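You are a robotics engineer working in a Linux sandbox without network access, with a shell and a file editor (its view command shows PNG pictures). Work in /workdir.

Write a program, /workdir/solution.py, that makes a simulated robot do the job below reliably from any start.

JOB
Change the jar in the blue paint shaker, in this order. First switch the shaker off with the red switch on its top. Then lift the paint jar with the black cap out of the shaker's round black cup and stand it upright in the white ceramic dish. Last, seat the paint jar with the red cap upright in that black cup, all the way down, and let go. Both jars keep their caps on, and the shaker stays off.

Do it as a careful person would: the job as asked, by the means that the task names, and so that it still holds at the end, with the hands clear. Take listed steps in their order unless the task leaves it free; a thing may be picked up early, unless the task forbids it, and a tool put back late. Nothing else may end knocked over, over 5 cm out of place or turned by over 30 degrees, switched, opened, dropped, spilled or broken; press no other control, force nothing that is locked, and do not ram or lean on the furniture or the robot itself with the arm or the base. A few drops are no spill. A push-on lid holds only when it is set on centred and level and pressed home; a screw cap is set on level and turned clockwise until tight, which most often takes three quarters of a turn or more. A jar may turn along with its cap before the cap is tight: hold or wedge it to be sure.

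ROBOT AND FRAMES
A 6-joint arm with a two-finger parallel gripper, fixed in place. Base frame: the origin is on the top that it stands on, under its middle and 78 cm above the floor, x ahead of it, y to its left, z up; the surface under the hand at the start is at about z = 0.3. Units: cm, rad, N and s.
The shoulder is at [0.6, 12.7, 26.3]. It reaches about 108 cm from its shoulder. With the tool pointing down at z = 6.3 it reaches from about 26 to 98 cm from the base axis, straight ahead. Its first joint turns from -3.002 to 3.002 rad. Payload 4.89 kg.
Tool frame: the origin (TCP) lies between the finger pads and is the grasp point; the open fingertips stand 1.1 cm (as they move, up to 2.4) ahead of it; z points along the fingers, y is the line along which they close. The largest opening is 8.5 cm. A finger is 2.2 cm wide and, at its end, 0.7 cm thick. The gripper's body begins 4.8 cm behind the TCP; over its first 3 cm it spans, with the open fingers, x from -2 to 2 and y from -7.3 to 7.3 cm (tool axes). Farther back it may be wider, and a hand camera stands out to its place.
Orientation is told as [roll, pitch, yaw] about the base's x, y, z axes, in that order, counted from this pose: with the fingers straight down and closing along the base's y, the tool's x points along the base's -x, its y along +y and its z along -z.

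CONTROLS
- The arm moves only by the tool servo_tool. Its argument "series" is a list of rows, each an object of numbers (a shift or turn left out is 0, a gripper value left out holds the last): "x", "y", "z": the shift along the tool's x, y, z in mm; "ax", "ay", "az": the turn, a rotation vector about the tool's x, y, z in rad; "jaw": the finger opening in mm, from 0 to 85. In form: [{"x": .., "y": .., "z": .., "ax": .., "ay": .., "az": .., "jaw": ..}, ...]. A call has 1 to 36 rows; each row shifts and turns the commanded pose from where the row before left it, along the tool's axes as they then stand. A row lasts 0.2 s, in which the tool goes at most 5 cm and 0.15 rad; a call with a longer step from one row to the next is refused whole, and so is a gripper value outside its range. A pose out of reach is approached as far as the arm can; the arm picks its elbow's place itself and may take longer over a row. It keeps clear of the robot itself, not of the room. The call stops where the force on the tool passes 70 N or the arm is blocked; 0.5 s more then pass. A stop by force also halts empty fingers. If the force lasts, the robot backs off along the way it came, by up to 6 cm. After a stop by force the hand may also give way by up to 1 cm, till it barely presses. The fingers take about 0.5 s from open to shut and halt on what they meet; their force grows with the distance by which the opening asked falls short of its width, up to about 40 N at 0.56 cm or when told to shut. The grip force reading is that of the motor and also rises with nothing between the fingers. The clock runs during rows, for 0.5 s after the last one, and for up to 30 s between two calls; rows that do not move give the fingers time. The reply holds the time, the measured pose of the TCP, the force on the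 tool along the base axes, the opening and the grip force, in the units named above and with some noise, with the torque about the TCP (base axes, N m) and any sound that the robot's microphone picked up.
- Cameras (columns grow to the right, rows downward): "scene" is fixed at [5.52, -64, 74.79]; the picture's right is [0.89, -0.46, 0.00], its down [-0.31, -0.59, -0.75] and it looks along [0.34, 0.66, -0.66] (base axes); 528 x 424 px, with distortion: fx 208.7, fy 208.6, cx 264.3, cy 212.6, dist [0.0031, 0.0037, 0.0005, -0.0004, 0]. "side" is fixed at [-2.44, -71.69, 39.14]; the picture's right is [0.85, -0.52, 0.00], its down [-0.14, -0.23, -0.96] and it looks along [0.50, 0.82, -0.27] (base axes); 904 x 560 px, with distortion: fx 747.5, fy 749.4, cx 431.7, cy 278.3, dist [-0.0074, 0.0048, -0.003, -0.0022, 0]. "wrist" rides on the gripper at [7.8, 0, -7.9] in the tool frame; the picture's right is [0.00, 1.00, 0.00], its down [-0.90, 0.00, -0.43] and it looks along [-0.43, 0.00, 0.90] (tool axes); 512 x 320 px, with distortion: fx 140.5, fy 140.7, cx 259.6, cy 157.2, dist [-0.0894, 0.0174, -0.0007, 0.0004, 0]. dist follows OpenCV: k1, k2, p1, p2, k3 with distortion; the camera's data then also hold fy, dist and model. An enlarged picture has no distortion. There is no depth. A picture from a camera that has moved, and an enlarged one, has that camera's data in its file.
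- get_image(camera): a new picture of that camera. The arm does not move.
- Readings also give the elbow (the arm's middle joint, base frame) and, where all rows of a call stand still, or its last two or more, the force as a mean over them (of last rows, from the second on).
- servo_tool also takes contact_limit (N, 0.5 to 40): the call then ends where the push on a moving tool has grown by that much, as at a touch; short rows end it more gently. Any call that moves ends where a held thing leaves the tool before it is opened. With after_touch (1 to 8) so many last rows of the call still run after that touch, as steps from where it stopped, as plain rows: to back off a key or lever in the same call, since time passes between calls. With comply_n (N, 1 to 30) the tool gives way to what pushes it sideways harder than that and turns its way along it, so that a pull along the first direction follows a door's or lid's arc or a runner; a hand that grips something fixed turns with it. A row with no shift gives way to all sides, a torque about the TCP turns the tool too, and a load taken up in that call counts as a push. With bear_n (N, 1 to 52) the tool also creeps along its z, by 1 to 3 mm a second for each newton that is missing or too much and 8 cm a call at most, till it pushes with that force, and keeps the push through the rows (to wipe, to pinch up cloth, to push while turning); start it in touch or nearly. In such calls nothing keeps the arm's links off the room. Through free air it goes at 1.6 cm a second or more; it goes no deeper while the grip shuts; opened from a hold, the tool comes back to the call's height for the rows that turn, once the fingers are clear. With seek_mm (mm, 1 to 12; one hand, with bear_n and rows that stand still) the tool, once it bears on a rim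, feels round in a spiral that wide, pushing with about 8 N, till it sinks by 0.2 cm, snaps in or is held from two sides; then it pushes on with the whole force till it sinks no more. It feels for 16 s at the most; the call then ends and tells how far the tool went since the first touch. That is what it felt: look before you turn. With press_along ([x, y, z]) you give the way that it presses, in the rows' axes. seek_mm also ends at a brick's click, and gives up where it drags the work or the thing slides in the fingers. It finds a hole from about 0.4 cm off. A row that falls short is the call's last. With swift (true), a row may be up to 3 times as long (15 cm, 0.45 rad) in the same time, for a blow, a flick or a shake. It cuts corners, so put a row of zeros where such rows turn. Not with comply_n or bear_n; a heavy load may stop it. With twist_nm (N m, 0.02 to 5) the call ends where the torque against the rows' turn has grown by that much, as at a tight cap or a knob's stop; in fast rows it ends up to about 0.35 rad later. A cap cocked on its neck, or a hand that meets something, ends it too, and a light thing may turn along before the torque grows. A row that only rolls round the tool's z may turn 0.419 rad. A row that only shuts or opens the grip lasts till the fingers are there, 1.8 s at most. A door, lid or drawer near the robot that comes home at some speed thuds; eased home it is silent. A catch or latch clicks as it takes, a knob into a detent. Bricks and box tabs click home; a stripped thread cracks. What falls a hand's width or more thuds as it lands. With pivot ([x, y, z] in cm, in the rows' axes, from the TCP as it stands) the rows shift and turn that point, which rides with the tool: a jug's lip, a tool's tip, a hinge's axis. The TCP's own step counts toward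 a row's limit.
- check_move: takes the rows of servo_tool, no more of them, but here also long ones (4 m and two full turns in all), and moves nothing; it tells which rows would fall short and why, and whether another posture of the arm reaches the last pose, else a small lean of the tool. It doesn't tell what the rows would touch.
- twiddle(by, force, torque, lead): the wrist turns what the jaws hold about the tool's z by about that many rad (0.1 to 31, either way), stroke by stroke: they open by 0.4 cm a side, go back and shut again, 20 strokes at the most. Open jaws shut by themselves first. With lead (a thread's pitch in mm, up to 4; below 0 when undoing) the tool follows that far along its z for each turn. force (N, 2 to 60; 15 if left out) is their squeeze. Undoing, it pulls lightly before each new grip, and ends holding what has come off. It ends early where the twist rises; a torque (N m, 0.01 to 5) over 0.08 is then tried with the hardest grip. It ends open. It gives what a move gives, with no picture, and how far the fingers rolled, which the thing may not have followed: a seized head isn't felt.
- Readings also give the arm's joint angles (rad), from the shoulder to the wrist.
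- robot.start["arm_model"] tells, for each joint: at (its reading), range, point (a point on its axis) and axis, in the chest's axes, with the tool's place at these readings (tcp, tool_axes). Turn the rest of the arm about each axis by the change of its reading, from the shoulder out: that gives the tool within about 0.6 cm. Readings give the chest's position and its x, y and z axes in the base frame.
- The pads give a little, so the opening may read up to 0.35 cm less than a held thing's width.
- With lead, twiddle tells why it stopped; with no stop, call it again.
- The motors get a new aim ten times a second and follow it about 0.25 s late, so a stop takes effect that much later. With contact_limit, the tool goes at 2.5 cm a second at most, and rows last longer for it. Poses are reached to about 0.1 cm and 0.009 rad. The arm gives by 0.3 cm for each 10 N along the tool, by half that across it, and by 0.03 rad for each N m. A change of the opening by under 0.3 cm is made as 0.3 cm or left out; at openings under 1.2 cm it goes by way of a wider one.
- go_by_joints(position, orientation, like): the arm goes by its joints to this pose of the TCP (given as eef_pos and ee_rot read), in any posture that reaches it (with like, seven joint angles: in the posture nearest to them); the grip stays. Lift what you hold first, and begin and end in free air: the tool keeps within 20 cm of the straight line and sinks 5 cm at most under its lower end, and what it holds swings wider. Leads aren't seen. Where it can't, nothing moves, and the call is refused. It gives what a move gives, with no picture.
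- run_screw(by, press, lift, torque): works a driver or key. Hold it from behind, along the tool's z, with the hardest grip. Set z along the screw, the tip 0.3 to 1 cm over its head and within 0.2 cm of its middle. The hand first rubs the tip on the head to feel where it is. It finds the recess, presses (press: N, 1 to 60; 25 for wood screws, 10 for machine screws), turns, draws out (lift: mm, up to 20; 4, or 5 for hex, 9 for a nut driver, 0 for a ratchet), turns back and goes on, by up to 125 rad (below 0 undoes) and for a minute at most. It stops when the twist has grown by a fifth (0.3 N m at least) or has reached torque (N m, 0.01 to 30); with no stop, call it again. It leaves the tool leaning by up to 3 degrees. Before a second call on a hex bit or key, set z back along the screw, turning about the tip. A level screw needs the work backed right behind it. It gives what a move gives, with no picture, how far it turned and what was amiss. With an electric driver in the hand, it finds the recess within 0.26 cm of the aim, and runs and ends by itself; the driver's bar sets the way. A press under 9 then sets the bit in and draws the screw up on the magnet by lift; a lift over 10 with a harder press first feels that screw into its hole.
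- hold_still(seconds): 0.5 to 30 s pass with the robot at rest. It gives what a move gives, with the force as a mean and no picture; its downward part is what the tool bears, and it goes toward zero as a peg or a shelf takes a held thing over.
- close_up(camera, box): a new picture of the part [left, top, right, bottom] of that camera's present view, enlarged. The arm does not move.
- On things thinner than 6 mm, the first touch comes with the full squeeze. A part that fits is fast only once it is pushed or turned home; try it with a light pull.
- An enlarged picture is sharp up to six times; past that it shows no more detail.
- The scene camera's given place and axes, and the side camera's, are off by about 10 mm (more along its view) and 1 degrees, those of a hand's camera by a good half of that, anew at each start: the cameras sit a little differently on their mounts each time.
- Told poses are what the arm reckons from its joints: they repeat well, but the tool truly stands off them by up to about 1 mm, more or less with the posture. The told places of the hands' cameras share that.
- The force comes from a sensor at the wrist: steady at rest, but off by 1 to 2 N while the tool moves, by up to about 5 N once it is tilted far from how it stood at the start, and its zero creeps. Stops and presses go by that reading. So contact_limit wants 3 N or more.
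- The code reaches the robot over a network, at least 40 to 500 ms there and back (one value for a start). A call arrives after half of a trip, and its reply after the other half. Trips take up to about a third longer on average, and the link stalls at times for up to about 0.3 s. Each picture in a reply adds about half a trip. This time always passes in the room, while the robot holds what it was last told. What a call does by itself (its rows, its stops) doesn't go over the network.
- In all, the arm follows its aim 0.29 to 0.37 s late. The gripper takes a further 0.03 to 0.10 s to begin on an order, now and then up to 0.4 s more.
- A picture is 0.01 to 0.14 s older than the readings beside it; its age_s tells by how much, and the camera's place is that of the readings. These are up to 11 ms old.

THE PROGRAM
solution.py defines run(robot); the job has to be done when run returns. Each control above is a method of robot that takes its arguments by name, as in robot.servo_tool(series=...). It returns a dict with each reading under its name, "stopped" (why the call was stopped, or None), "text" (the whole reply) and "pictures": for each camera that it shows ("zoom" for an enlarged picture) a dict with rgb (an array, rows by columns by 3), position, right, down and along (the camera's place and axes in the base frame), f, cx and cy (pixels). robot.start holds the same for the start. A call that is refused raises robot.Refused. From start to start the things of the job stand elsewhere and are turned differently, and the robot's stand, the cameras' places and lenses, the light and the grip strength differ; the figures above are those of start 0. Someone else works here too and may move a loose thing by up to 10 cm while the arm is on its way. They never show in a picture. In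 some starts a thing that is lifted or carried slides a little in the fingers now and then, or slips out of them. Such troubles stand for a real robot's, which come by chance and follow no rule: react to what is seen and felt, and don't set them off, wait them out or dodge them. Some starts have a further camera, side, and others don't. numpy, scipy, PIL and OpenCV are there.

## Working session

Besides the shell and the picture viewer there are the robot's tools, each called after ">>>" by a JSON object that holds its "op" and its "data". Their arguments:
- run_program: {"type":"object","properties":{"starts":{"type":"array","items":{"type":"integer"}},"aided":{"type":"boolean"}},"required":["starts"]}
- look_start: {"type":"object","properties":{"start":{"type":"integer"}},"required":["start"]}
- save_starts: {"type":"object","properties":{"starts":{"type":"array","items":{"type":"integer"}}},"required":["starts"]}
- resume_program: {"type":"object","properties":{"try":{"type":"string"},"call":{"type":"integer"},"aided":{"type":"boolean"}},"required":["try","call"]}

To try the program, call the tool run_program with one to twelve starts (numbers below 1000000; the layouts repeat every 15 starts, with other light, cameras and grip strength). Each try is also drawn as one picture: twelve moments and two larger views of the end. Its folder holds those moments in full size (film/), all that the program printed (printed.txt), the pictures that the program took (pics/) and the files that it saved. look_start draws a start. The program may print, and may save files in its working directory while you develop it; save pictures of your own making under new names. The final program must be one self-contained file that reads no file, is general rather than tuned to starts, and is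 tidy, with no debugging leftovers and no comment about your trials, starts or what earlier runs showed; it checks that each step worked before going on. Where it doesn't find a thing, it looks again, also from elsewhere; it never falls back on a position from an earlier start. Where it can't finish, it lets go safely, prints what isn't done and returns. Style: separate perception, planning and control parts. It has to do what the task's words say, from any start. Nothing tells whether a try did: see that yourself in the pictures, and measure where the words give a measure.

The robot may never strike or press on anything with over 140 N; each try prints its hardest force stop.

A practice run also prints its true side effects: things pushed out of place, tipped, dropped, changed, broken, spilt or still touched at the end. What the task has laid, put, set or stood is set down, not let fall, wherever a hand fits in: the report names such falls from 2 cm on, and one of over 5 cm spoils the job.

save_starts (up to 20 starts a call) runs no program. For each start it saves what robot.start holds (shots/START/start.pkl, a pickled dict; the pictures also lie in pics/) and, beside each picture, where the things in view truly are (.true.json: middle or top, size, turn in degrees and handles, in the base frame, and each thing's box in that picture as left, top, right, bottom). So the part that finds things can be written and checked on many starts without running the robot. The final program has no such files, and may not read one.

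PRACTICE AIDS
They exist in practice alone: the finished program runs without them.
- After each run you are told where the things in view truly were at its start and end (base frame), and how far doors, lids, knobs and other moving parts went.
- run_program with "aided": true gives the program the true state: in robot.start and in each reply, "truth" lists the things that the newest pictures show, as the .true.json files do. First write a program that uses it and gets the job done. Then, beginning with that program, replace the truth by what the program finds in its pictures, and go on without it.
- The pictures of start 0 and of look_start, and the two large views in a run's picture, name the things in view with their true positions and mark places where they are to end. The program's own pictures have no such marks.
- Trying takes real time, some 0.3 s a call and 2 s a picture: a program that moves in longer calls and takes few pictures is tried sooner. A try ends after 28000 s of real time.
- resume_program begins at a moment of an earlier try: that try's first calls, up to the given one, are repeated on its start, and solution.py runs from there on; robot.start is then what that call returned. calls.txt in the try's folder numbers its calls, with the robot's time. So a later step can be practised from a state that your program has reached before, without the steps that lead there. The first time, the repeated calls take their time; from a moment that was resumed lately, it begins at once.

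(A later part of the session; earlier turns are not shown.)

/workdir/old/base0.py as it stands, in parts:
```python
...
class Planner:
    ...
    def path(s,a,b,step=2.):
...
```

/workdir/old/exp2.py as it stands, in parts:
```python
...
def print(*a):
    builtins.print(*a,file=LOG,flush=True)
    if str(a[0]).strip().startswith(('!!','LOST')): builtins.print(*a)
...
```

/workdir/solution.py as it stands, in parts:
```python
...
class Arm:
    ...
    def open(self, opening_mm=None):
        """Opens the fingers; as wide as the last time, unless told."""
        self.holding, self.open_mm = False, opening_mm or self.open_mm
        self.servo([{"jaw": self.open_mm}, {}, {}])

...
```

```bash
cd /workdir && cmp solution.py runs/049_start191/solution.py && echo same && cat > t103.py <<'E'
import glob,cv2,numpy as np,os,re
tiles=[]
for d in sorted(glob.glob('runs/049_start*')):
    C=[(int(a),float(b),c) for a,b,c in re.findall(r'(\d+) ([\d.]+) s (\w+)',open(d+'/calls.txt').read())]
    k=max(i for i,c in enumerate(C) if c[2]=='get_image')
    s=' '.join(('S%.1f'%(C[i][1]-C[i-1][1]) if C[i][2]=='servo_tool' else C[i][2][0]) for i in range(k,len(C)))
    print(d[-3:],s)
    names=sorted(os.path.basename(f)[:-4] for f in glob.glob(d+'/pics/*.png'))
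    w=[i for i,n in enumerate(names) if n.endswith('wrist')]
    red=cv2.imread(d+'/pics/'+names[-4]+'.png')
    # the check on the black jar: the close-up with the most white
    cand=[n for n in names[w[-3]:w[-1]] if n.endswith('zoom')]
    def white(n):
        im=cv2.imread(d+'/pics/'+n+'.png').astype(int);return ((im.min(2)>0.72*im.max(2))&(im.max(2)>110)).mean()
    blk=cv2.imread(d+'/pics/'+names[w[-2]+2]+'.png')
    t=np.hstack([cv2.resize(x[:,96:416],(200,200)) for x in (blk,red)]);cv2.putText(t,d[-3:],(4,18),0,0.6,(0,255,255),2);tiles.append(t)
cv2.imwrite('m.png',np.vstack([np.hstack(tiles[i:i+3]) for i in range(0,12,3)]))
E
python t103.py
```

```text
same
180 g c c c S3.2 c c S3.7 S1.6 S2.0 c c c h c h c h c S1.3
181 g c c c S2.7 c c S1.3 c c S4.2 S1.7 S2.2 c c c h c h c h c S1.5
182 g c c c S3.2 c c S1.2 c c S1.3 c c S1.2 c c S1.2 S3.9 S1.7 S2.0 c c c h c h c h c S1.4
183 g c c c S3.1 c c S4.4 S1.8 S2.2 c c c h c h c h c S1.7
184 g c c c S3.1 c c S3.8 S1.7 S2.0 c c c h c h c h c S1.3
185 g c c c S2.8 c c S1.2 c c S3.9 S1.6 S2.0 c c c h c h c h c S1.3
186 g c c c S3.1 c c S1.1 c c S1.1 c c S1.1 c c S3.8 S1.6 S1.9 c c c h c h c h c S1.3
187 g c c c S3.0 c c S3.9 S1.7 S2.1 c c c h c h c h c S1.5
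188 g c c c S3.2 c c S1.2 c c S1.1 c c S1.0 c c S3.8 S1.5 S2.0 c c c h c h c h c S1.2
189 g c c c S3.0 c c S1.2 c c S1.2 c c S1.2 c c S1.2 S4.0 S1.6 S2.1 c c c h c h c h c S1.4
190 g c c c S2.9 c c S4.0 S1.6 S2.0 c c c h c h c h c S1.3
191 g c c c S3.0 c c S1.1 c c S1.1 c c S4.0 S1.6 S1.9 c c c h c h c h c S1.3
```

View /workdir/m.png

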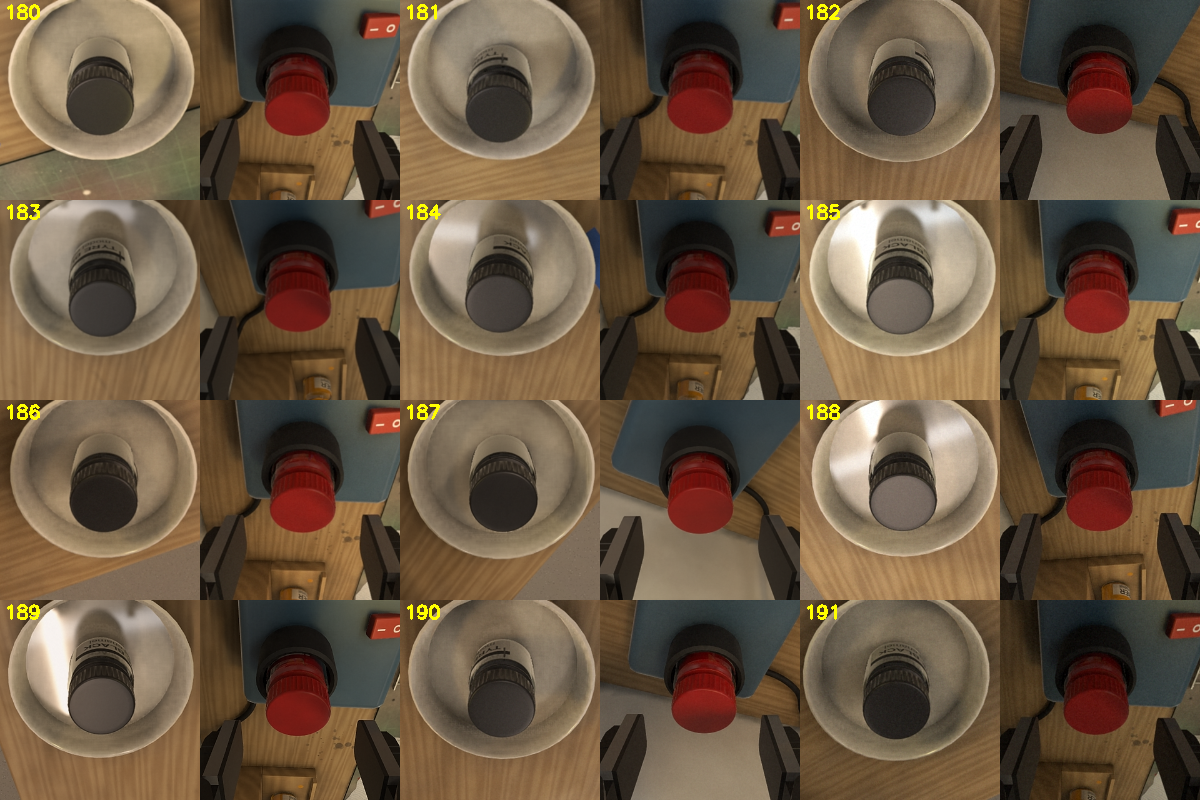

